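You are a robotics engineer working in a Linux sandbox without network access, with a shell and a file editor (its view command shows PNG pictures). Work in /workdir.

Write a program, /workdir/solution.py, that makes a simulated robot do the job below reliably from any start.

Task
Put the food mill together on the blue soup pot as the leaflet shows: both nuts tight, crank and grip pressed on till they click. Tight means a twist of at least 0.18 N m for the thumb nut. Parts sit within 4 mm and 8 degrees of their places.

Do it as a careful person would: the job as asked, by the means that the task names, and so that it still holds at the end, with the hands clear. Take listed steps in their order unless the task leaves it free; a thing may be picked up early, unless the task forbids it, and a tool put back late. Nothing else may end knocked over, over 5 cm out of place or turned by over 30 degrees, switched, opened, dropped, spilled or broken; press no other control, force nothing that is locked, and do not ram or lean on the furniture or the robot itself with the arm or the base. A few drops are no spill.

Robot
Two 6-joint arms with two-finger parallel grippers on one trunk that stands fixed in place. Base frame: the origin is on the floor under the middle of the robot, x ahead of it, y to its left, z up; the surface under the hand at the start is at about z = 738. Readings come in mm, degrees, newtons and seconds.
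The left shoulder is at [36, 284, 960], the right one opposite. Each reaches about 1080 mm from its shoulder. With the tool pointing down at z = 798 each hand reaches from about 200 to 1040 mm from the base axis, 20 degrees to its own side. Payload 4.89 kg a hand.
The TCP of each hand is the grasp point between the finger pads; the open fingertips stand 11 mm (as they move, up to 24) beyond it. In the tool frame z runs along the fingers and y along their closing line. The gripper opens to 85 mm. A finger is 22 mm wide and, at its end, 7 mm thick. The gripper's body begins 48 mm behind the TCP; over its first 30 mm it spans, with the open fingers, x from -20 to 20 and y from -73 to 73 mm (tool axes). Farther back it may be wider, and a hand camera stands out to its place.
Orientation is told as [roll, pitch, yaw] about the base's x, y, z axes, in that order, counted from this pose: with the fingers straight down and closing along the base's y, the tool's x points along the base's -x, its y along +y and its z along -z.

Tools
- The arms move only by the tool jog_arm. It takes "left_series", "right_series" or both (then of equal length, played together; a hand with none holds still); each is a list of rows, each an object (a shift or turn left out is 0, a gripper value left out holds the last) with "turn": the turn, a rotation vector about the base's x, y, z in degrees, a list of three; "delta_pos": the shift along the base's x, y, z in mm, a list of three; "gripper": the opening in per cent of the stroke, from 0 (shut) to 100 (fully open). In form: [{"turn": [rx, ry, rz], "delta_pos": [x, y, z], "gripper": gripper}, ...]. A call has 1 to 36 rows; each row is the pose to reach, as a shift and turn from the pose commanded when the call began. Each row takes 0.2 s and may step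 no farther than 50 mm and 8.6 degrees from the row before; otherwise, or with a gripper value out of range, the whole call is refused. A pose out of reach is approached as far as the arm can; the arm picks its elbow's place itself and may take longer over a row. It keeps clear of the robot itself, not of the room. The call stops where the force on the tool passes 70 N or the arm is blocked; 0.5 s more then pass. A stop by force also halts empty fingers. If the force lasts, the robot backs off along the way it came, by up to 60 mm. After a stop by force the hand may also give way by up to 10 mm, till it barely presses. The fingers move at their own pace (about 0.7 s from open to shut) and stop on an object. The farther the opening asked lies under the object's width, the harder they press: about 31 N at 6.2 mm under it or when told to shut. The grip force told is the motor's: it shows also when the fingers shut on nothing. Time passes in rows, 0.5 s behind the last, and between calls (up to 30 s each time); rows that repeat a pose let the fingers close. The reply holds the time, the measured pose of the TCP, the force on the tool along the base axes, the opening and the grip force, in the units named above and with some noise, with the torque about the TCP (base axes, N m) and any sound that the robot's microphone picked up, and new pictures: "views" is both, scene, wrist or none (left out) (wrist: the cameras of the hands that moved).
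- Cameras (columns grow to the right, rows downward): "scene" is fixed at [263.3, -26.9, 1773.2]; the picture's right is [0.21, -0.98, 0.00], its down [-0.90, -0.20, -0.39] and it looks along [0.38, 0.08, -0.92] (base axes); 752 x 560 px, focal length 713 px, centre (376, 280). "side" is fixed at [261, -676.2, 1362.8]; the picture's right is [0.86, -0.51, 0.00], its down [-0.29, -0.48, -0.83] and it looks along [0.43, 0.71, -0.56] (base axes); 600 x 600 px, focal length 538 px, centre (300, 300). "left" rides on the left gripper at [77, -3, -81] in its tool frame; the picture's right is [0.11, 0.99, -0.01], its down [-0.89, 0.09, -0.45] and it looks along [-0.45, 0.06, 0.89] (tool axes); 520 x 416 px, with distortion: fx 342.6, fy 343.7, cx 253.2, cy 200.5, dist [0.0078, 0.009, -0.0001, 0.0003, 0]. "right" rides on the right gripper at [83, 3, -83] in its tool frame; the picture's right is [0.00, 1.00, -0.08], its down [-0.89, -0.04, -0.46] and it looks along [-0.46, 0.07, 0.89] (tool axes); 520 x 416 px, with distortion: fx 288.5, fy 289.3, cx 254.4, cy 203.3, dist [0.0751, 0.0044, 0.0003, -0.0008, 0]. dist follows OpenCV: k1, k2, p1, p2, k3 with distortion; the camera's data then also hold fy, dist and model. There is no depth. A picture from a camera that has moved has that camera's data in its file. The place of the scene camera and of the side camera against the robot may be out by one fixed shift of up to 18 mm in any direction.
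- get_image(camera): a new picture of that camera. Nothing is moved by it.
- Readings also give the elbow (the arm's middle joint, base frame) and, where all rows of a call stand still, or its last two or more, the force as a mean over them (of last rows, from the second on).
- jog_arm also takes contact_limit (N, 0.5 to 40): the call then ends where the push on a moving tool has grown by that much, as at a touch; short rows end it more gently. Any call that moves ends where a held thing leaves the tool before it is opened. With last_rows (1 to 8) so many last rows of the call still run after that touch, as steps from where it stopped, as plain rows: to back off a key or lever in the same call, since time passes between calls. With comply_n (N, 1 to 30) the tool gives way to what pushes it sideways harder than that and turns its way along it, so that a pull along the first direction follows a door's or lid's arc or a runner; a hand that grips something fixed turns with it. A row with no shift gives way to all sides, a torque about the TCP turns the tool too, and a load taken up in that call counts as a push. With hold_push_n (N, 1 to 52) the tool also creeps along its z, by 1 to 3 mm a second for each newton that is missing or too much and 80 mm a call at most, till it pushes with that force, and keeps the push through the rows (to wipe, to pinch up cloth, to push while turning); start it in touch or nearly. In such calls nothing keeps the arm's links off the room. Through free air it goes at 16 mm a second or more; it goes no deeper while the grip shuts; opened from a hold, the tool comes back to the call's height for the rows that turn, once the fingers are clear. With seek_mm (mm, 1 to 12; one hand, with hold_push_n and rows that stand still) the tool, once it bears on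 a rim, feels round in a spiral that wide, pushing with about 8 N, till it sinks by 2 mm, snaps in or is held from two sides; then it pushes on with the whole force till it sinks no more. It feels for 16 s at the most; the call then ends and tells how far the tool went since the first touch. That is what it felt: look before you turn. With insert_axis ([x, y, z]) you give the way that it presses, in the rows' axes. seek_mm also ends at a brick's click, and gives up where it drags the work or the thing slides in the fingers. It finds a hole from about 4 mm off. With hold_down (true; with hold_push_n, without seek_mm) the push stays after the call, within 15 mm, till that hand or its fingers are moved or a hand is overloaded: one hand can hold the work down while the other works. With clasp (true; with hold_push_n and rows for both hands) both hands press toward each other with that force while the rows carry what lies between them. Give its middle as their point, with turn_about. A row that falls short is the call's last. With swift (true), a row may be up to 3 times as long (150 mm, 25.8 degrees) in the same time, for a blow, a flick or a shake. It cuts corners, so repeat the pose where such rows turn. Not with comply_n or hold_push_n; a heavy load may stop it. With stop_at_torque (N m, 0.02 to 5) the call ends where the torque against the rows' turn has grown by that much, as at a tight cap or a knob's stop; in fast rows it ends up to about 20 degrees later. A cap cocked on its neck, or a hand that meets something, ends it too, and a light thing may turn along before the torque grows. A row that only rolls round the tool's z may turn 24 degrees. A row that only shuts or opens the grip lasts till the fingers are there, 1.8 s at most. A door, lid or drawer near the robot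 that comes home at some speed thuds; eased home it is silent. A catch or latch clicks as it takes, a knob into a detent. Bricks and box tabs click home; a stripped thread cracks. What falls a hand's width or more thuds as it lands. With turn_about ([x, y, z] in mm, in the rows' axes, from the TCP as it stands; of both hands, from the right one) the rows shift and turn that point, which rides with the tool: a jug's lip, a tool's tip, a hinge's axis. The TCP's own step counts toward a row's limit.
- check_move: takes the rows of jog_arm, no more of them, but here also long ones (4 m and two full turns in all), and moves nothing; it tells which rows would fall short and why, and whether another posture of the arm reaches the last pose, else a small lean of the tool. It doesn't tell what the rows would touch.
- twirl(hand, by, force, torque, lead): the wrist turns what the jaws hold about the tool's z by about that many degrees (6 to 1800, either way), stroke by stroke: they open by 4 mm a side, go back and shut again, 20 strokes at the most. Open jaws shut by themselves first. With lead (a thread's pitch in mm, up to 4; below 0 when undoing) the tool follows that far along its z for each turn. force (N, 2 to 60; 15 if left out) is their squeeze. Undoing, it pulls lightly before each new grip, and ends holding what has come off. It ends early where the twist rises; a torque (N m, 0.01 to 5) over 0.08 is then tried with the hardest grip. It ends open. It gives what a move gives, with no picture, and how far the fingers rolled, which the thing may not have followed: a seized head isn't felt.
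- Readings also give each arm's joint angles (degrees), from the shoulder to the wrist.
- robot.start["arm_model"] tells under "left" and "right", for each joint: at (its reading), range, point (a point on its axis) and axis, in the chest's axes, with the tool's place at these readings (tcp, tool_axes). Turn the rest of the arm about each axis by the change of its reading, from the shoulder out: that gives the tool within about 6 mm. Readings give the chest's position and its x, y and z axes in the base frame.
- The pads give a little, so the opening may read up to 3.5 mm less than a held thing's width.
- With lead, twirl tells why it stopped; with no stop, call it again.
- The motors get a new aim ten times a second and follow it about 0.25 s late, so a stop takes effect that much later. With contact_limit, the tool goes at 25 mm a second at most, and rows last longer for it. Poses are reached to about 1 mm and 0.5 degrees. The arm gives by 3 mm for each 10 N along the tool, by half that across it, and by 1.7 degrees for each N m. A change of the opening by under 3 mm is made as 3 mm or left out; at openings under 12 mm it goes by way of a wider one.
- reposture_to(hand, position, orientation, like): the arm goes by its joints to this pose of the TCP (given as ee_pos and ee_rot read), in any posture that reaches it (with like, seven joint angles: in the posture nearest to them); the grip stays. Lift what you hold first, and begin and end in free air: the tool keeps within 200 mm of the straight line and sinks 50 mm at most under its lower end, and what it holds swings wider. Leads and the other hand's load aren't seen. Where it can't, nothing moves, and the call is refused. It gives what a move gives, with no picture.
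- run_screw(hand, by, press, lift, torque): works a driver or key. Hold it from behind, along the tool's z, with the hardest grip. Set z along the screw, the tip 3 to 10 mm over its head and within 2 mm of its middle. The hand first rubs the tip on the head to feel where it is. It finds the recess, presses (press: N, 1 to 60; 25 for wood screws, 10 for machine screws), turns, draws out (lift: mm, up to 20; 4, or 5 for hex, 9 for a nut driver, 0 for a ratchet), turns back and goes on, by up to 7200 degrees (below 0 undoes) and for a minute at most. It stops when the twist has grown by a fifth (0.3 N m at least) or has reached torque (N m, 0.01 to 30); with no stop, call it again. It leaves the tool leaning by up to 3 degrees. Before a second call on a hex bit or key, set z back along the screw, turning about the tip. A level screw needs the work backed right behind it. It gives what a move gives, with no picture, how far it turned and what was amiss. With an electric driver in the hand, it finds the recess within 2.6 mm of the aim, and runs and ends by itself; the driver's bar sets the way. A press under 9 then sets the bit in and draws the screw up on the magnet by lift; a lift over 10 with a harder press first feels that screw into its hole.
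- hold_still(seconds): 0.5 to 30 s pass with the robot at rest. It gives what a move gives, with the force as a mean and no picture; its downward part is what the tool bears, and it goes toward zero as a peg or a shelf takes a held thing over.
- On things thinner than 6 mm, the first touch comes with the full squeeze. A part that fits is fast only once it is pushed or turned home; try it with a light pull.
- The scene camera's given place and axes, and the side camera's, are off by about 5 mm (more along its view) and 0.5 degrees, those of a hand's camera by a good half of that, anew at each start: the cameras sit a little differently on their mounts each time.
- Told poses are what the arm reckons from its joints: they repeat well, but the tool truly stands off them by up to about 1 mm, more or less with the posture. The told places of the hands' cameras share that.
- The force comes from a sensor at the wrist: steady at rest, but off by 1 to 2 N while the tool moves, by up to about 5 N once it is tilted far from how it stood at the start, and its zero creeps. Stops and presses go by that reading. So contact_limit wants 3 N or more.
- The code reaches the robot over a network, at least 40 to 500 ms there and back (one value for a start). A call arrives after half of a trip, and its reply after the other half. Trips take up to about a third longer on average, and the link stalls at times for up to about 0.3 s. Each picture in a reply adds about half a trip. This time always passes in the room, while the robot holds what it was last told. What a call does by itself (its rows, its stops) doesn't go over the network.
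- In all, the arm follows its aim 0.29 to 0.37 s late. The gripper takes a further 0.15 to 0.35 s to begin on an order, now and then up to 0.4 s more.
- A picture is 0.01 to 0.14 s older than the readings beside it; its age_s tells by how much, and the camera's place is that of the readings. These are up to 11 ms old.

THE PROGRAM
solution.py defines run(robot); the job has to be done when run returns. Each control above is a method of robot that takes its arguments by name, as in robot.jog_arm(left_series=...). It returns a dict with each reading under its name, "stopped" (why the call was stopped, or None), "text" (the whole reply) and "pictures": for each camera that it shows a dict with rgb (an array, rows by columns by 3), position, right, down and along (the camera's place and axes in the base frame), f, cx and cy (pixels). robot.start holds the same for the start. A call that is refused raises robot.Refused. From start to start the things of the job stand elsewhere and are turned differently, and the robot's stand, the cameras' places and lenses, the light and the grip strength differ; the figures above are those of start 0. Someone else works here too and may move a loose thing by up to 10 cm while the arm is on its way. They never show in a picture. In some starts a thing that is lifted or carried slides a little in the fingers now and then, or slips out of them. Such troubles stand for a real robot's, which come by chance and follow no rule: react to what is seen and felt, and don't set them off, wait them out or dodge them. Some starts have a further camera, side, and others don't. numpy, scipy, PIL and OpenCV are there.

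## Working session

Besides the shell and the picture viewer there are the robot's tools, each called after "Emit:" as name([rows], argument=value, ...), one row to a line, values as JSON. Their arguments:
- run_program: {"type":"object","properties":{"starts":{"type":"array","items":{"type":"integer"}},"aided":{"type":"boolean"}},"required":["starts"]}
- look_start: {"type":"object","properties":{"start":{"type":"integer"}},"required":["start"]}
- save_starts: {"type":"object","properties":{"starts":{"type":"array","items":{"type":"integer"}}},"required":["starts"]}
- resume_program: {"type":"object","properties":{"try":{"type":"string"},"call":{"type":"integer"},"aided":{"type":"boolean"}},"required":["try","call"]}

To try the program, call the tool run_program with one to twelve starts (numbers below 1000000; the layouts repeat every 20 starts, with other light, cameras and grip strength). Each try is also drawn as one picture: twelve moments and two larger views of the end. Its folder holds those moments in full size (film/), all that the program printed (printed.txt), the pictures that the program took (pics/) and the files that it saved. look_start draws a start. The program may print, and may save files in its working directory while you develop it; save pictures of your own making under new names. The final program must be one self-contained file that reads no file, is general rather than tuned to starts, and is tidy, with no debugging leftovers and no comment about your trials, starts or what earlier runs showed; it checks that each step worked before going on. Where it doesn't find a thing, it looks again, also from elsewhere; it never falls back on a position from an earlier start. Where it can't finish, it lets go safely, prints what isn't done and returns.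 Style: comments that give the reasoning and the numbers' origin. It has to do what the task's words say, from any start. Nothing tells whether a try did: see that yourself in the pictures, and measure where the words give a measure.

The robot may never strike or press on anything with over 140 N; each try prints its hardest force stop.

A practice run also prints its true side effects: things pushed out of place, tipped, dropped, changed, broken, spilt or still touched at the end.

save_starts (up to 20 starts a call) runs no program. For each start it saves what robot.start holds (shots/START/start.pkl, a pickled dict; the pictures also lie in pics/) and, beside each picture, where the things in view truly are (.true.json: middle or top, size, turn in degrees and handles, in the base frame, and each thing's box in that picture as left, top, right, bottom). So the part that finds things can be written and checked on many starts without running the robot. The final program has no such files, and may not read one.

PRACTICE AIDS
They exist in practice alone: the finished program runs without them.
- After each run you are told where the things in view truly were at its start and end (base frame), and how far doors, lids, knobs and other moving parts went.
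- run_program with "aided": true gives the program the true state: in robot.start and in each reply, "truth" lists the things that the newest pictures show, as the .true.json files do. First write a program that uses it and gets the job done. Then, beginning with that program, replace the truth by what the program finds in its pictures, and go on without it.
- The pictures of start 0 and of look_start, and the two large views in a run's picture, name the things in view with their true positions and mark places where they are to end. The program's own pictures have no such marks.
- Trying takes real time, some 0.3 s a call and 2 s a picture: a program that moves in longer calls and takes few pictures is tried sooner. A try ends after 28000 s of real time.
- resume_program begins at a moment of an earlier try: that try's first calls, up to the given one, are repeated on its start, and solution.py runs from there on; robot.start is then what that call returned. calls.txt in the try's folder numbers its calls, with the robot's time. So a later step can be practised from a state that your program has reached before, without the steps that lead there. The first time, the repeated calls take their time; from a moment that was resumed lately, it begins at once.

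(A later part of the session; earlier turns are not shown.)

Emit:
run_program(starts=[218,219,220,221,222,223,224,225,226,227])

```text
start 218: the program ran to its end; ended at 2016 s after 814 calls; force stops 0; side effects: none; picture: runs/036_start218/film.png
truly, at the start (base frame, mm): blue soup pot middle [683.0, -100.0, 776.0], turned 9.0 degrees; mill hopper middle [675.0, 189.0, 787.0], turned 120.0 degrees; sieve disc middle [618.0, -256.0, 759.0], turned 2.0 degrees; mill paddle middle [783.0, -479.0, 785.0], turned -4.0 degrees; mill spring middle [654.0, 312.0, 762.0], turned 41.0 degrees; bridge bar middle [494.0, -342.0, 753.0], turned 151.0 degrees; thumb nut middle [702.0, -363.0, 756.0], turned 111.0 degrees; thumb nut middle [564.0, -486.0, 746.0], turned 74.0 degrees; mill crank middle [501.0, -486.0, 751.0], turned -78.0 degrees; red crank grip middle [519.0, 196.0, 762.0], turned -46.0 degrees; beech board middle [643.0, 199.0, 744.0], turned -90.0 degrees; cherry board middle [634.0, -324.0, 744.0], turned -96.0 degrees; food mill leaflet middle [919.0, -85.0, 868.0], turned -93.0 degrees
truly, at the end (base frame, mm): blue soup pot middle [683.0, -100.0, 776.0], turned 9.0 degrees; mill hopper middle [680.0, -67.0, 822.0], turned -178.0 degrees; sieve disc middle [682.0, -99.0, 797.0], turned 16.0 degrees; mill paddle middle [682.0, -98.0, 831.0], turned 7.0 degrees; mill spring middle [682.0, -97.0, 828.0], turned 17.0 degrees; bridge bar middle [683.0, -98.0, 847.0], turned -178.0 degrees; thumb nut middle [771.0, -95.0, 859.0], turned 78.0 degrees; thumb nut middle [592.0, -102.0, 859.0], turned -27.0 degrees; mill crank middle [655.0, -99.0, 874.0], turned -178.0 degrees; red crank grip middle [138.0, 123.0, 66.0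], turned -100.0 degrees
The hopper is on.
The disc is on.
The paddle is on.
The spring is on.
The bar is on.
Trying again: the nut has slipped out of the fingers.
The nut took a twist of 0.38 N m.
The nut is on.
The nut took a twist of 0.26 N m.
The nut is on.
The paddle is 1.8 degrees off its place.
The crank is on.
Trying again: the grip has slipped out of the fingers.
Trying again: the grip is nowhere to be seen.
Trying again: the grip is nowhere to be seen.
Trying again: the grip is nowhere to be seen.
Trying again: the grip is nowhere to be seen.
Giving up: the grip is nowhere to be seen. Not done: grip, setting the mill and the crank true.

start 219: the program ran to its end; ended at 1638 s after 577 calls; force stops 0; side effects: none; picture: runs/036_start219/film.png
truly, at the start (base frame, mm): blue soup pot middle [805.0, 43.0, 772.0], turned -4.0 degrees; mill hopper middle [789.0, 282.0, 783.0], turned -58.0 degrees; sieve disc middle [853.0, -133.0, 756.0], turned 116.0 degrees; mill paddle middle [884.0, -369.0, 782.0], turned -40.0 degrees; mill spring middle [601.0, 228.0, 759.0], turned -4.0 degrees; bridge bar middle [631.0, -264.0, 750.0], turned 127.0 degrees; thumb nut middle [877.0, -248.0, 753.0], turned -121.0 degrees; thumb nut middle [631.0, -366.0, 753.0], turned 144.0 degrees; mill crank middle [699.0, -151.0, 758.0], turned 160.0 degrees; red crank grip middle [610.0, 345.0, 758.0], turned -106.0 degrees; cherry board middle [760.0, -228.0, 741.0], turned -81.0 degrees; beech board middle [732.0, 298.0, 741.0], turned -76.0 degrees
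truly, at the end (base frame, mm): blue soup pot middle [781.0, 44.0, 772.0], turned -3.0 degrees; mill hopper middle [782.0, 75.0, 818.0], turned 178.0 degrees; sieve disc middle [782.0, 44.0, 793.0], turned 138.0 degrees; mill paddle middle [783.0, 44.0, 827.0], turned 0.0 degrees; mill spring middle [782.0, 43.0, 824.0], turned -42.0 degrees; bridge bar middle [782.0, 44.0, 843.0], turned 177.0 degrees; thumb nut middle [692.0, 48.0, 855.0], turned 125.0 degrees; thumb nut middle [869.0, 41.0, 855.0], turned 89.0 degrees; mill crank middle [757.0, 45.0, 869.0], turned 179.0 degrees; red crank grip middle [729.0, 45.0, 885.0], turned 60.0 degrees
The hopper is on.
The disc is on.
The paddle is on.
The spring is on.
The bar is on.
The nut took a twist of 0.26 N m.
The nut is on.
Trying again: the nut has slipped out of the fingers.
The nut took a twist of 0.29 N m.
The nut is on.
The paddle is 4.3 degrees off its place.
The paddle is 0.1 degrees off its place.
Trying again: the crank has slipped out of the fingers.
The crank is on.
The grip is on.
The mill is 1.3 mm and 7.5 degrees off its place on the pot.
The mill is 0.2 mm and 0.1 degrees off its place on the pot.
The crank is 1.5 degrees off its place.

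start 220: the program ran to its end; ended at 1482 s after 493 calls; force stops 0; side effects: none; picture: runs/036_start220/film.png
truly, at the start (base frame, mm): blue soup pot middle [696.0, 70.0, 773.0], turned -76.0 degrees; mill hopper middle [782.0, 299.0, 784.0], turned -59.0 degrees; sieve disc middle [761.0, -155.0, 758.0], turned 48.0 degrees; mill paddle middle [817.0, -295.0, 788.0], turned -127.0 degrees; mill spring middle [604.0, 324.0, 761.0], turned 63.0 degrees; bridge bar middle [648.0, -174.0, 753.0], turned 99.0 degrees; thumb nut middle [681.0, -345.0, 747.0], turned 98.0 degrees; thumb nut middle [726.0, -263.0, 755.0], turned -77.0 degrees; mill crank middle [549.0, -176.0, 760.0], turned 7.0 degrees; red crank grip middle [662.0, 420.0, 761.0], turned 169.0 degrees; cherry board middle [688.0, -208.0, 743.0], turned -94.0 degrees; beech board middle [737.0, 300.0, 743.0], turned -103.0 degrees
truly, at the end (base frame, mm): blue soup pot middle [697.0, 70.0, 773.0], turned -75.0 degrees; mill hopper middle [667.0, 61.0, 817.0], turned -77.0 degrees; sieve disc middle [696.0, 68.0, 793.0], turned 60.0 degrees; mill paddle middle [696.0, 68.0, 826.0], turned -76.0 degrees; mill spring middle [697.0, 68.0, 823.0], turned 32.0 degrees; bridge bar middle [696.0, 67.0, 841.0], turned 103.0 degrees; thumb nut middle [715.0, -15.0, 852.0], turned 42.0 degrees; thumb nut middle [676.0, 151.0, 852.0], turned 1.0 degrees; mill crank middle [702.0, 44.0, 866.0], turned -77.0 degrees; red crank grip middle [708.0, 18.0, 882.0], turned 147.0 degrees
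The hopper is on.
The disc is on.
The paddle is on.
The spring is on.
The bar is on.
The nut took a twist of 0.29 N m.
The nut is on.
The nut took a twist of 0.29 N m.
The nut is on.
The paddle is 0.8 degrees off its place.
The crank is on.
The grip is on.
The mill is 2.0 mm and 4.0 degrees off its place on the pot.
The mill is 2.1 mm and 0.2 degrees off its place on the pot.
The mill is 1.0 mm and 0.1 degrees off its place on the pot.
The crank is 0.4 degrees off its place.

start 221: the program ran to its end; ended at 1518 s after 550 calls; force stops 0; side effects: none; picture: runs/036_start221/film.png
truly, at the start (base frame, mm): blue soup pot middle [805.0, 35.0, 786.0], turned -153.0 degrees; mill hopper middle [863.0, 388.0, 796.0], turned 110.0 degrees; sieve disc middle [947.0, -153.0, 767.0], turned 151.0 degrees; mill paddle middle [1054.0, -338.0, 791.0], turned 44.0 degrees; mill spring middle [713.0, 381.0, 771.0], turned -103.0 degrees; bridge bar middle [835.0, -324.0, 762.0], turned 91.0 degrees; thumb nut middle [917.0, -385.0, 755.0], turned -150.0 degrees; thumb nut middle [757.0, -377.0, 755.0], turned 70.0 degrees; mill crank middle [797.0, -169.0, 769.0], turned -42.0 degrees; red crank grip middle [783.0, 229.0, 770.0], turned -23.0 degrees; beech board middle [857.0, 274.0, 752.0], turned -81.0 degrees; cherry board middle [878.0, -210.0, 752.0], turned -91.0 degrees
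truly, at the end (base frame, mm): blue soup pot middle [803.0, 34.0, 786.0], turned -153.0 degrees; mill hopper middle [817.0, 3.0, 833.0], turned 25.0 degrees; sieve disc middle [804.0, 33.0, 807.0], turned 135.0 degrees; mill paddle middle [804.0, 32.0, 843.0], turned 25.0 degrees; mill spring middle [804.0, 33.0, 840.0], turned -132.0 degrees; bridge bar middle [805.0, 32.0, 859.0], turned -155.0 degrees; thumb nut middle [719.0, -8.0, 872.0], turned -27.0 degrees; thumb nut middle [887.0, 72.0, 872.0], turned 25.0 degrees; mill crank middle [829.0, 44.0, 887.0], turned 25.0 degrees; red crank grip middle [855.0, 56.0, 904.0], turned 48.0 degrees
The hopper is on.
The disc is on.
The paddle is on.
The spring is on.
The bar is on.
The nut took a twist of 0.26 N m.
The nut is on.
The nut took a twist of 0.26 N m.
The nut is on.
The paddle is 2.0 degrees off its place.
The crank is on.
The grip is on.
The mill is 4.3 mm and 4.1 degrees off its place on the pot.
The mill is 0.8 mm and 0.1 degrees off its place on the pot.
The crank is 0.0 degrees off its place.

start 222: the program ran to its end; ended at 1383 s after 513 calls; force stops 0; side effects: none; picture: runs/036_start222/film.png
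truly, at the start (base frame, mm): blue soup pot middle [687.0, 89.0, 788.0], turned -167.0 degrees; mill hopper middle [673.0, 458.0, 799.0], turned 35.0 degrees; sieve disc middle [711.0, -64.0, 769.0], turned -137.0 degrees; mill paddle middle [792.0, -234.0, 803.0], turned -176.0 degrees; mill spring middle [505.0, 342.0, 773.0], turned 115.0 degrees; bridge bar middle [614.0, -150.0, 764.0], turned -83.0 degrees; thumb nut middle [517.0, -84.0, 766.0], turned 41.0 degrees; thumb nut middle [497.0, -136.0, 766.0], turned 98.0 degrees; mill crank middle [529.0, -326.0, 762.0], turned 155.0 degrees; red crank grip middle [762.0, 281.0, 772.0], turned 164.0 degrees; cherry board middle [644.0, -143.0, 754.0], turned -86.0 degrees; beech board middle [637.0, 366.0, 754.0], turned -81.0 degrees
truly, at the end (base frame, mm): blue soup pot middle [688.0, 89.0, 788.0], turned -167.0 degrees; mill hopper middle [678.0, 121.0, 837.0], turned -167.0 degrees; sieve disc middle [687.0, 89.0, 810.0], turned -124.0 degrees; mill paddle middle [687.0, 88.0, 847.0], turned -161.0 degrees; mill spring middle [686.0, 88.0, 844.0], turned 90.0 degrees; bridge bar middle [686.0, 88.0, 864.0], turned -166.0 degrees; thumb nut middle [778.0, 111.0, 877.0], turned -19.0 degrees; thumb nut middle [593.0, 67.0, 877.0], turned -22.0 degrees; mill crank middle [659.0, 81.0, 892.0], turned -166.0 degrees; red crank grip middle [630.0, 74.0, 909.0], turned 162.0 degrees
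The hopper is on.
Trying again: the disc has been moved.
The disc is on.
The paddle is on.
The spring is on.
The bar is on.
The nut took a twist of 0.41 N m.
The nut is on.
The nut took a twist of 0.29 N m.
The nut is on.
The paddle is 2.3 degrees off its place.
The crank is on.
The grip is on.
The mill is 3.8 mm and 6.9 degrees off its place on the pot.
The mill is 1.6 mm and 0.1 degrees off its place on the pot.
The mill is 1.2 mm and 0.3 degrees off its place on the pot.
The crank is 0.3 degrees off its place.

start 223: the program ran to its end; ended at 1442 s after 536 calls; force stops 0; side effects: none; picture: runs/036_start223/film.png
truly, at the start (base frame, mm): blue soup pot middle [791.0, 25.0, 779.0], turned -106.0 degrees; mill hopper middle [837.0, 359.0, 789.0], turned 163.0 degrees; sieve disc middle [834.0, -174.0, 762.0], turned 15.0 degrees; mill paddle middle [896.0, -372.0, 789.0], turned -117.0 degrees; mill spring middle [652.0, 374.0, 765.0], turned 70.0 degrees; bridge bar middle [718.0, -241.0, 757.0], turned -80.0 degrees; thumb nut middle [657.0, -379.0, 750.0], turned 79.0 degrees; thumb nut middle [672.0, -337.0, 760.0], turned -153.0 degrees; mill crank middle [631.0, -187.0, 764.0], turned -60.0 degrees; red crank grip middle [630.0, 239.0, 765.0], turned -152.0 degrees; cherry board middle [748.0, -220.0, 748.0], turned -88.0 degrees; beech board middle [772.0, 303.0, 748.0], turned -102.0 degrees
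truly, at the end (base frame, mm): blue soup pot middle [790.0, 26.0, 779.0], turned -104.0 degrees; mill hopper middle [819.0, 17.0, 824.0], turned 75.0 degrees; sieve disc middle [790.0, 24.0, 799.0], turned 43.0 degrees; mill paddle middle [790.0, 24.0, 833.0], turned -103.0 degrees; mill spring middle [789.0, 24.0, 830.0], turned 44.0 degrees; bridge bar middle [790.0, 25.0, 848.0], turned 75.0 degrees; thumb nut middle [768.0, -59.0, 860.0], turned 163.0 degrees; thumb nut middle [812.0, 109.0, 860.0], turned -52.0 degrees; mill crank middle [796.0, 49.0, 874.0], turned 76.0 degrees; red crank grip middle [803.0, 76.0, 890.0], turned -174.0 degrees
The hopper is on.
The disc is on.
The paddle is on.
The spring is on.
The bar is on.
The nut took a twist of 0.26 N m.
The nut is on.
The nut took a twist of 0.37 N m.
The nut is on.
The paddle is 1.6 degrees off its place.
The crank is on.
The grip is on.
The mill is 2.1 mm and 6.1 degrees off its place on the pot.
The mill is 0.8 mm and 0.3 degrees off its place on the pot.
The crank is 1.0 degrees off its place.

start 224: the program ran to its end; ended at 1419 s after 487 calls; force stops 0; side effects: none; picture: runs/036_start224/film.png
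truly, at the start (base frame, mm): blue soup pot middle [638.0, -13.0, 769.0], turned -143.0 degrees; mill hopper middle [683.0, -285.0, 780.0], turned 11.0 degrees; sieve disc middle [787.0, 289.0, 753.0], turned 75.0 degrees; mill paddle middle [778.0, 123.0, 784.0], turned 2.0 degrees; mill spring middle [575.0, -314.0, 756.0], turned -39.0 degrees; bridge bar middle [712.0, 252.0, 748.0], turned 92.0 degrees; thumb nut middle [648.0, 229.0, 750.0], turned 61.0 degrees; thumb nut middle [520.0, -295.0, 740.0], turned 153.0 degrees; mill crank middle [647.0, 297.0, 755.0], turned 50.0 degrees; red crank grip middle [544.0, 172.0, 745.0], turned 126.0 degrees; beech board middle [688.0, -335.0, 738.0], turned -85.0 degrees; cherry board middle [719.0, 232.0, 738.0], turned -90.0 degrees; food mill leaflet middle [969.0, -50.0, 864.0], turned -92.0 degrees
truly, at the end (base frame, mm): blue soup pot middle [638.0, -13.0, 769.0], turned -144.0 degrees; mill hopper middle [657.0, -38.0, 813.0], turned 38.0 degrees; sieve disc middle [639.0, -13.0, 789.0], turned 46.0 degrees; mill paddle middle [638.0, -13.0, 823.0], turned 39.0 degrees; mill spring middle [637.0, -13.0, 820.0], turned -28.0 degrees; bridge bar middle [638.0, -13.0, 838.0], turned -143.0 degrees; thumb nut middle [707.0, 39.0, 850.0], turned -90.0 degrees; thumb nut middle [569.0, -67.0, 850.0], turned -1.0 degrees; mill crank middle [659.0, 2.0, 864.0], turned 37.0 degrees; red crank grip middle [681.0, 19.0, 880.0], turned 159.0 degrees
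The hopper is on.
The disc is on.
The paddle is on.
The spring is on.
The bar is on.
The nut took a twist of 0.26 N m.
The nut is on.
The nut took a twist of 0.32 N m.
The nut is on.
The paddle is 0.9 degrees off its place.
The crank is on.
The grip is on.
The mill is 2.4 mm and 6.2 degrees off its place on the pot.
The mill is 1.1 mm and 0.3 degrees off its place on the pot.
The crank is 0.0 degrees off its place.

start 225: the program ran to its end; ended at 1518 s after 544 calls; force stops 0; side effects: none; picture: runs/036_start225/film.png
truly, at the start (base frame, mm): blue soup pot middle [547.0, 139.0, 770.0], turned -99.0 degrees; mill hopper middle [605.0, 429.0, 780.0], turned -109.0 degrees; sieve disc middle [666.0, -22.0, 753.0], turned -53.0 degrees; mill paddle middle [748.0, -175.0, 784.0], turned -33.0 degrees; mill spring middle [469.0, 314.0, 756.0], turned -26.0 degrees; bridge bar middle [502.0, -265.0, 746.0], turned -87.0 degrees; thumb nut middle [492.0, -37.0, 750.0], turned 4.0 degrees; thumb nut middle [548.0, -269.0, 740.0], turned 94.0 degrees; mill crank middle [633.0, -283.0, 745.0], turned -177.0 degrees; red crank grip middle [479.0, 365.0, 755.0], turned -81.0 degrees; cherry board middle [618.0, -111.0, 738.0], turned -81.0 degrees; beech board middle [593.0, 385.0, 738.0], turned -88.0 degrees; food mill leaflet middle [898.0, 124.0, 857.0], turned -88.0 degrees
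truly, at the end (base frame, mm): blue soup pot middle [547.0, 139.0, 770.0], turned -99.0 degrees; mill hopper middle [516.0, 144.0, 816.0], turned -98.0 degrees; sieve disc middle [547.0, 140.0, 791.0], turned -57.0 degrees; mill paddle middle [547.0, 141.0, 825.0], turned 85.0 degrees; mill spring middle [547.0, 141.0, 822.0], turned -64.0 degrees; bridge bar middle [546.0, 140.0, 841.0], turned 82.0 degrees; thumb nut middle [560.0, 228.0, 853.0], turned -43.0 degrees; thumb nut middle [534.0, 51.0, 853.0], turned 41.0 degrees; mill crank middle [542.0, 115.0, 868.0], turned -99.0 degrees; red crank grip middle [538.0, 87.0, 884.0], turned -47.0 degrees; beech board middle [593.0, 385.0, 738.0], turned -88.0 degrees
The hopper is on.
The disc is on.
The paddle is on.
The spring is on.
The bar is on.
The nut took a twist of 0.31 N m.
The nut is on.
The nut took a twist of 0.31 N m.
The nut is on.
The paddle is 2.4 degrees off its place.
Trying again: the crank has slipped out of the fingers.
The crank is on.
Trying again: the grip does not sit in its place.
The grip is on.
The mill is 3.0 mm and 5.8 degrees off its place on the pot.
The mill is 1.0 mm and 0.4 degrees off its place on the pot.
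The crank is 4.0 degrees off its place.
The crank is 1.1 degrees off its place.

start 226: the program ran to its end; ended at 1150 s after 469 calls; force stops 0; side effects: none; picture: runs/036_start226/film.png
truly, at the start (base frame, mm): blue soup pot middle [612.0, 69.0, 770.0], turned -178.0 degrees; mill hopper middle [794.0, -165.0, 782.0], turned 177.0 degrees; sieve disc middle [808.0, 378.0, 754.0], turned -106.0 degrees; mill paddle middle [595.0, 491.0, 786.0], turned 106.0 degrees; mill spring middle [594.0, -148.0, 757.0], turned 174.0 degrees; bridge bar middle [709.0, 478.0, 748.0], turned -129.0 degrees; thumb nut middle [694.0, 347.0, 751.0], turned 39.0 degrees; thumb nut middle [686.0, -331.0, 751.0], turned -3.0 degrees; mill crank middle [611.0, -272.0, 756.0], turned 15.0 degrees; red crank grip middle [513.0, 355.0, 746.0], turned -65.0 degrees; cherry board middle [693.0, 374.0, 738.0], turned 89.0 degrees; beech board middle [718.0, -228.0, 738.0], turned -103.0 degrees; food mill leaflet middle [976.0, 148.0, 856.0], turned -84.0 degrees
truly, at the end (base frame, mm): blue soup pot middle [612.0, 68.0, 770.0], turned -178.0 degrees; mill hopper middle [611.0, 99.0, 817.0], turned -179.0 degrees; sieve disc middle [612.0, 68.0, 792.0], turned -145.0 degrees; mill paddle middle [613.0, 68.0, 827.0], turned 7.0 degrees; mill spring middle [613.0, 67.0, 824.0], turned -168.0 degrees; bridge bar middle [612.0, 67.0, 843.0], turned -179.0 degrees; thumb nut middle [520.0, 66.0, 855.0], turned -33.0 degrees; thumb nut middle [703.0, 69.0, 855.0], turned -64.0 degrees; mill crank middle [586.0, 68.0, 870.0], turned 179.0 degrees; red crank grip middle [557.0, 69.0, 887.0], turned -176.0 degrees
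The hopper is on.
The disc is on.
The paddle is on.
The spring is on.
The bar is on.
The nut took a twist of 0.29 N m.
The nut is on.
The nut took a twist of 0.35 N m.
The nut is on.
The paddle is 1.2 degrees off its place.
The crank is on.
The grip is on.
The mill is 2.8 mm and 5.6 degrees off its place on the pot.
The mill is 1.0 mm and 0.6 degrees off its place on the pot.
The crank is 1.9 degrees off its place.

start 227: the program ran to its end; ended at 1400 s after 528 calls; force stops 0; side effects: none; picture: runs/036_start227/film.png
truly, at the start (base frame, mm): blue soup pot middle [699.0, 33.0, 781.0], turned -17.0 degrees; mill hopper middle [777.0, 315.0, 792.0], turned -82.0 degrees; sieve disc middle [783.0, -224.0, 763.0], turned 87.0 degrees; mill paddle middle [787.0, -378.0, 796.0], turned -45.0 degrees; mill spring middle [659.0, 409.0, 766.0], turned 118.0 degrees; bridge bar middle [686.0, -247.0, 757.0], turned -54.0 degrees; thumb nut middle [568.0, -202.0, 760.0], turned -4.0 degrees; thumb nut middle [544.0, -391.0, 750.0], turned -118.0 degrees; mill crank middle [604.0, -323.0, 765.0], turned -168.0 degrees; red crank grip middle [633.0, 275.0, 766.0], turned 162.0 degrees; cherry board middle [707.0, -263.0, 747.0], turned -96.0 degrees; beech board middle [758.0, 291.0, 747.0], turned -95.0 degrees; food mill leaflet middle [987.0, -103.0, 870.0], turned -96.0 degrees
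truly, at the end (base frame, mm): blue soup pot middle [700.0, 31.0, 781.0], turned -16.0 degrees; mill hopper middle [709.0, 63.0, 828.0], turned 165.0 degrees; sieve disc middle [701.0, 33.0, 802.0], turned 119.0 degrees; mill paddle middle [701.0, 33.0, 838.0], turned -14.0 degrees; mill spring middle [700.0, 32.0, 835.0], turned 92.0 degrees; bridge bar middle [700.0, 33.0, 855.0], turned -15.0 degrees; thumb nut middle [790.0, 8.0, 867.0], turned -77.0 degrees; thumb nut middle [610.0, 56.0, 867.0], turned 150.0 degrees; mill crank middle [674.0, 40.0, 882.0], turned 166.0 degrees; red crank grip middle [646.0, 47.0, 899.0], turned 171.0 degrees
The hopper is on.
The disc is on.
The paddle is on.
The spring is on.
The bar is on.
The nut took a twist of 0.26 N m.
The nut is on.
Trying again: the nut has slipped out of the fingers.
The nut took a twist of 0.33 N m.
The nut is on.
The paddle is 5.0 degrees off its place.
The paddle is 0.0 degrees off its place.
The crank is on.
The grip is on.
The mill is 3.2 mm and 5.0 degrees off its place on the pot.
The mill is 3.4 mm and 0.7 degrees off its place on the pot.
The mill is 0.3 mm and 0.1 degrees off its place on the pot.
The crank is 0.8 degrees off its place.
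```

```bash
cd /workdir && cmp solution.py final_candidate_3.py && echo same && wc -l solution.py && python3 -m py_compile solution.py && echo ok && ls runs | tail -15 && grep -nE "open\(|pickle|imwrite|\.save\(|truth|start[ _]?[0-9]+|TODO|debug" solution.py | head -20
```

```text
same
2067 solution.py
ok
034_start215
034_start216
034_start217
035_start214
035_start216
036_start218
036_start219
036_start220
036_start221
036_start222
036_start223
036_start224
036_start225
036_start226
036_start227
```

```bash
cd /workdir && for s in 218 219 220 221 222 223 224 225 226 227; do echo "== $s"; ls runs/036_start$s | tr '\n' ' '; echo; tail -n 12 runs/036_start$s/printed.txt | cut -c1-220; done
```

```text
== 218
calls.txt film film.png pics printed.txt solution.py 
The nut took a twist of 0.38 N m.
The nut is on.
The nut took a twist of 0.26 N m.
The nut is on.
The paddle is 1.8 degrees off its place.
The crank is on.
Trying again: the grip has slipped out of the fingers.
Trying again: the grip is nowhere to be seen.
Trying again: the grip is nowhere to be seen.
Trying again: the grip is nowhere to be seen.
Trying again: the grip is nowhere to be seen.
Giving up: the grip is nowhere to be seen. Not done: grip, setting the mill and the crank true.
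== 219
calls.txt film film.png pics printed.txt solution.py 
The nut is on.
Trying again: the nut has slipped out of the fingers.
The nut took a twist of 0.29 N m.
The nut is on.
The paddle is 4.3 degrees off its place.
The paddle is 0.1 degrees off its place.
Trying again: the crank has slipped out of the fingers.
The crank is on.
The grip is on.
The mill is 1.3 mm and 7.5 degrees off its place on the pot.
The mill is 0.2 mm and 0.1 degrees off its place on the pot.
The crank is 1.5 degrees off its place.
== 220
calls.txt film film.png pics printed.txt solution.py 
The bar is on.
The nut took a twist of 0.29 N m.
The nut is on.
The nut took a twist of 0.29 N m.
The nut is on.
The paddle is 0.8 degrees off its place.
The crank is on.
The grip is on.
The mill is 2.0 mm and 4.0 degrees off its place on the pot.
The mill is 2.1 mm and 0.2 degrees off its place on the pot.
The mill is 1.0 mm and 0.1 degrees off its place on the pot.
The crank is 0.4 degrees off its place.
== 221
calls.txt film film.png pics printed.txt solution.py 
The spring is on.
The bar is on.
The nut took a twist of 0.26 N m.
The nut is on.
The nut took a twist of 0.26 N m.
The nut is on.
The paddle is 2.0 degrees off its place.
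The crank is on.
The grip is on.
The mill is 4.3 mm and 4.1 degrees off its place on the pot.
The mill is 0.8 mm and 0.1 degrees off its place on the pot.
The crank is 0.0 degrees off its place.
== 222
calls.txt film film.png pics printed.txt solution.py 
The bar is on.
The nut took a twist of 0.41 N m.
The nut is on.
The nut took a twist of 0.29 N m.
The nut is on.
The paddle is 2.3 degrees off its place.
The crank is on.
The grip is on.
The mill is 3.8 mm and 6.9 degrees off its place on the pot.
The mill is 1.6 mm and 0.1 degrees off its place on the pot.
The mill is 1.2 mm and 0.3 degrees off its place on the pot.
The crank is 0.3 degrees off its place.
== 223
calls.txt film film.png pics printed.txt solution.py 
The spring is on.
The bar is on.
The nut took a twist of 0.26 N m.
The nut is on.
The nut took a twist of 0.37 N m.
The nut is on.
The paddle is 1.6 degrees off its place.
The crank is on.
The grip is on.
The mill is 2.1 mm and 6.1 degrees off its place on the pot.
The mill is 0.8 mm and 0.3 degrees off its place on the pot.
The crank is 1.0 degrees off its place.
== 224
calls.txt film film.png pics printed.txt solution.py 
The spring is on.
The bar is on.
The nut took a twist of 0.26 N m.
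The nut is on.
The nut took a twist of 0.32 N m.
The nut is on.
The paddle is 0.9 degrees off its place.
The crank is on.
The grip is on.
The mill is 2.4 mm and 6.2 degrees off its place on the pot.
The mill is 1.1 mm and 0.3 degrees off its place on the pot.
The crank is 0.0 degrees off its place.
== 225
calls.txt film film.png pics printed.txt solution.py 
The nut is on.
The nut took a twist of 0.31 N m.
The nut is on.
The paddle is 2.4 degrees off its place.
Trying again: the crank has slipped out of the fingers.
The crank is on.
Trying again: the grip does not sit in its place.
The grip is on.
The mill is 3.0 mm and 5.8 degrees off its place on the pot.
The mill is 1.0 mm and 0.4 degrees off its place on the pot.
The crank is 4.0 degrees off its place.
The crank is 1.1 degrees off its place.
== 226
calls.txt film film.png pics printed.txt solution.py 
The spring is on.
The bar is on.
The nut took a twist of 0.29 N m.
The nut is on.
The nut took a twist of 0.35 N m.
The nut is on.
The paddle is 1.2 degrees off its place.
The crank is on.
The grip is on.
The mill is 2.8 mm and 5.6 degrees off its place on the pot.
The mill is 1.0 mm and 0.6 degrees off its place on the pot.
The crank is 1.9 degrees off its place.
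== 227
calls.txt film film.png pics printed.txt solution.py 
The nut is on.
Trying again: the nut has slipped out of the fingers.
The nut took a twist of 0.33 N m.
The nut is on.
The paddle is 5.0 degrees off its place.
The paddle is 0.0 degrees off its place.
The crank is on.
The grip is on.
The mill is 3.2 mm and 5.0 degrees off its place on the pot.
The mill is 3.4 mm and 0.7 degrees off its place on the pot.
The mill is 0.3 mm and 0.1 degrees off its place on the pot.
The crank is 0.8 degrees off its place.
```

```bash
cd /workdir && for s in 218 219 220 221 222 223 224 225 226 227; do cmp solution.py runs/036_start$s/solution.py && echo "$s same file"; grep -E "Trying again|Giving up" runs/036_start$s/printed.txt | sort | uniq -c; done
```

```text
218 same file
      1 Giving up: the grip is nowhere to be seen. Not done: grip, setting the mill and the crank true.
      1 Trying again: the grip has slipped out of the fingers.
      4 Trying again: the grip is nowhere to be seen.
      1 Trying again: the nut has slipped out of the fingers.
219 same file
      1 Trying again: the crank has slipped out of the fingers.
      1 Trying again: the nut has slipped out of the fingers.
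220 same file
221 same file
222 same file
      1 Trying again: the disc has been moved.
223 same file
224 same file
225 same file
      1 Trying again: the crank has slipped out of the fingers.
      1 Trying again: the grip does not sit in its place.
226 same file
227 same file
      1 Trying again: the nut has slipped out of the fingers.
```

View /workdir/runs/036_start225/film.png

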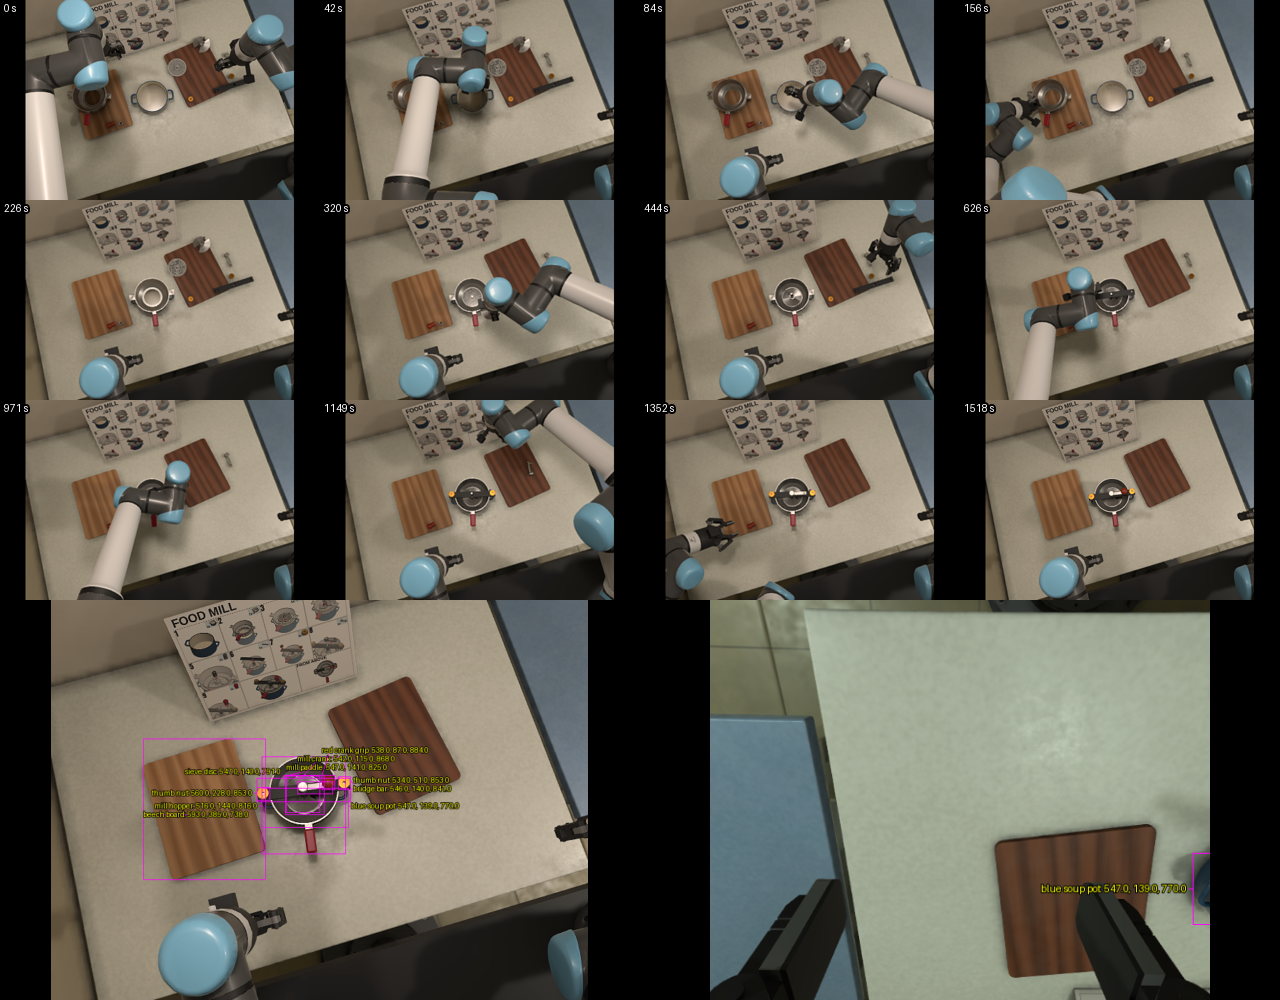

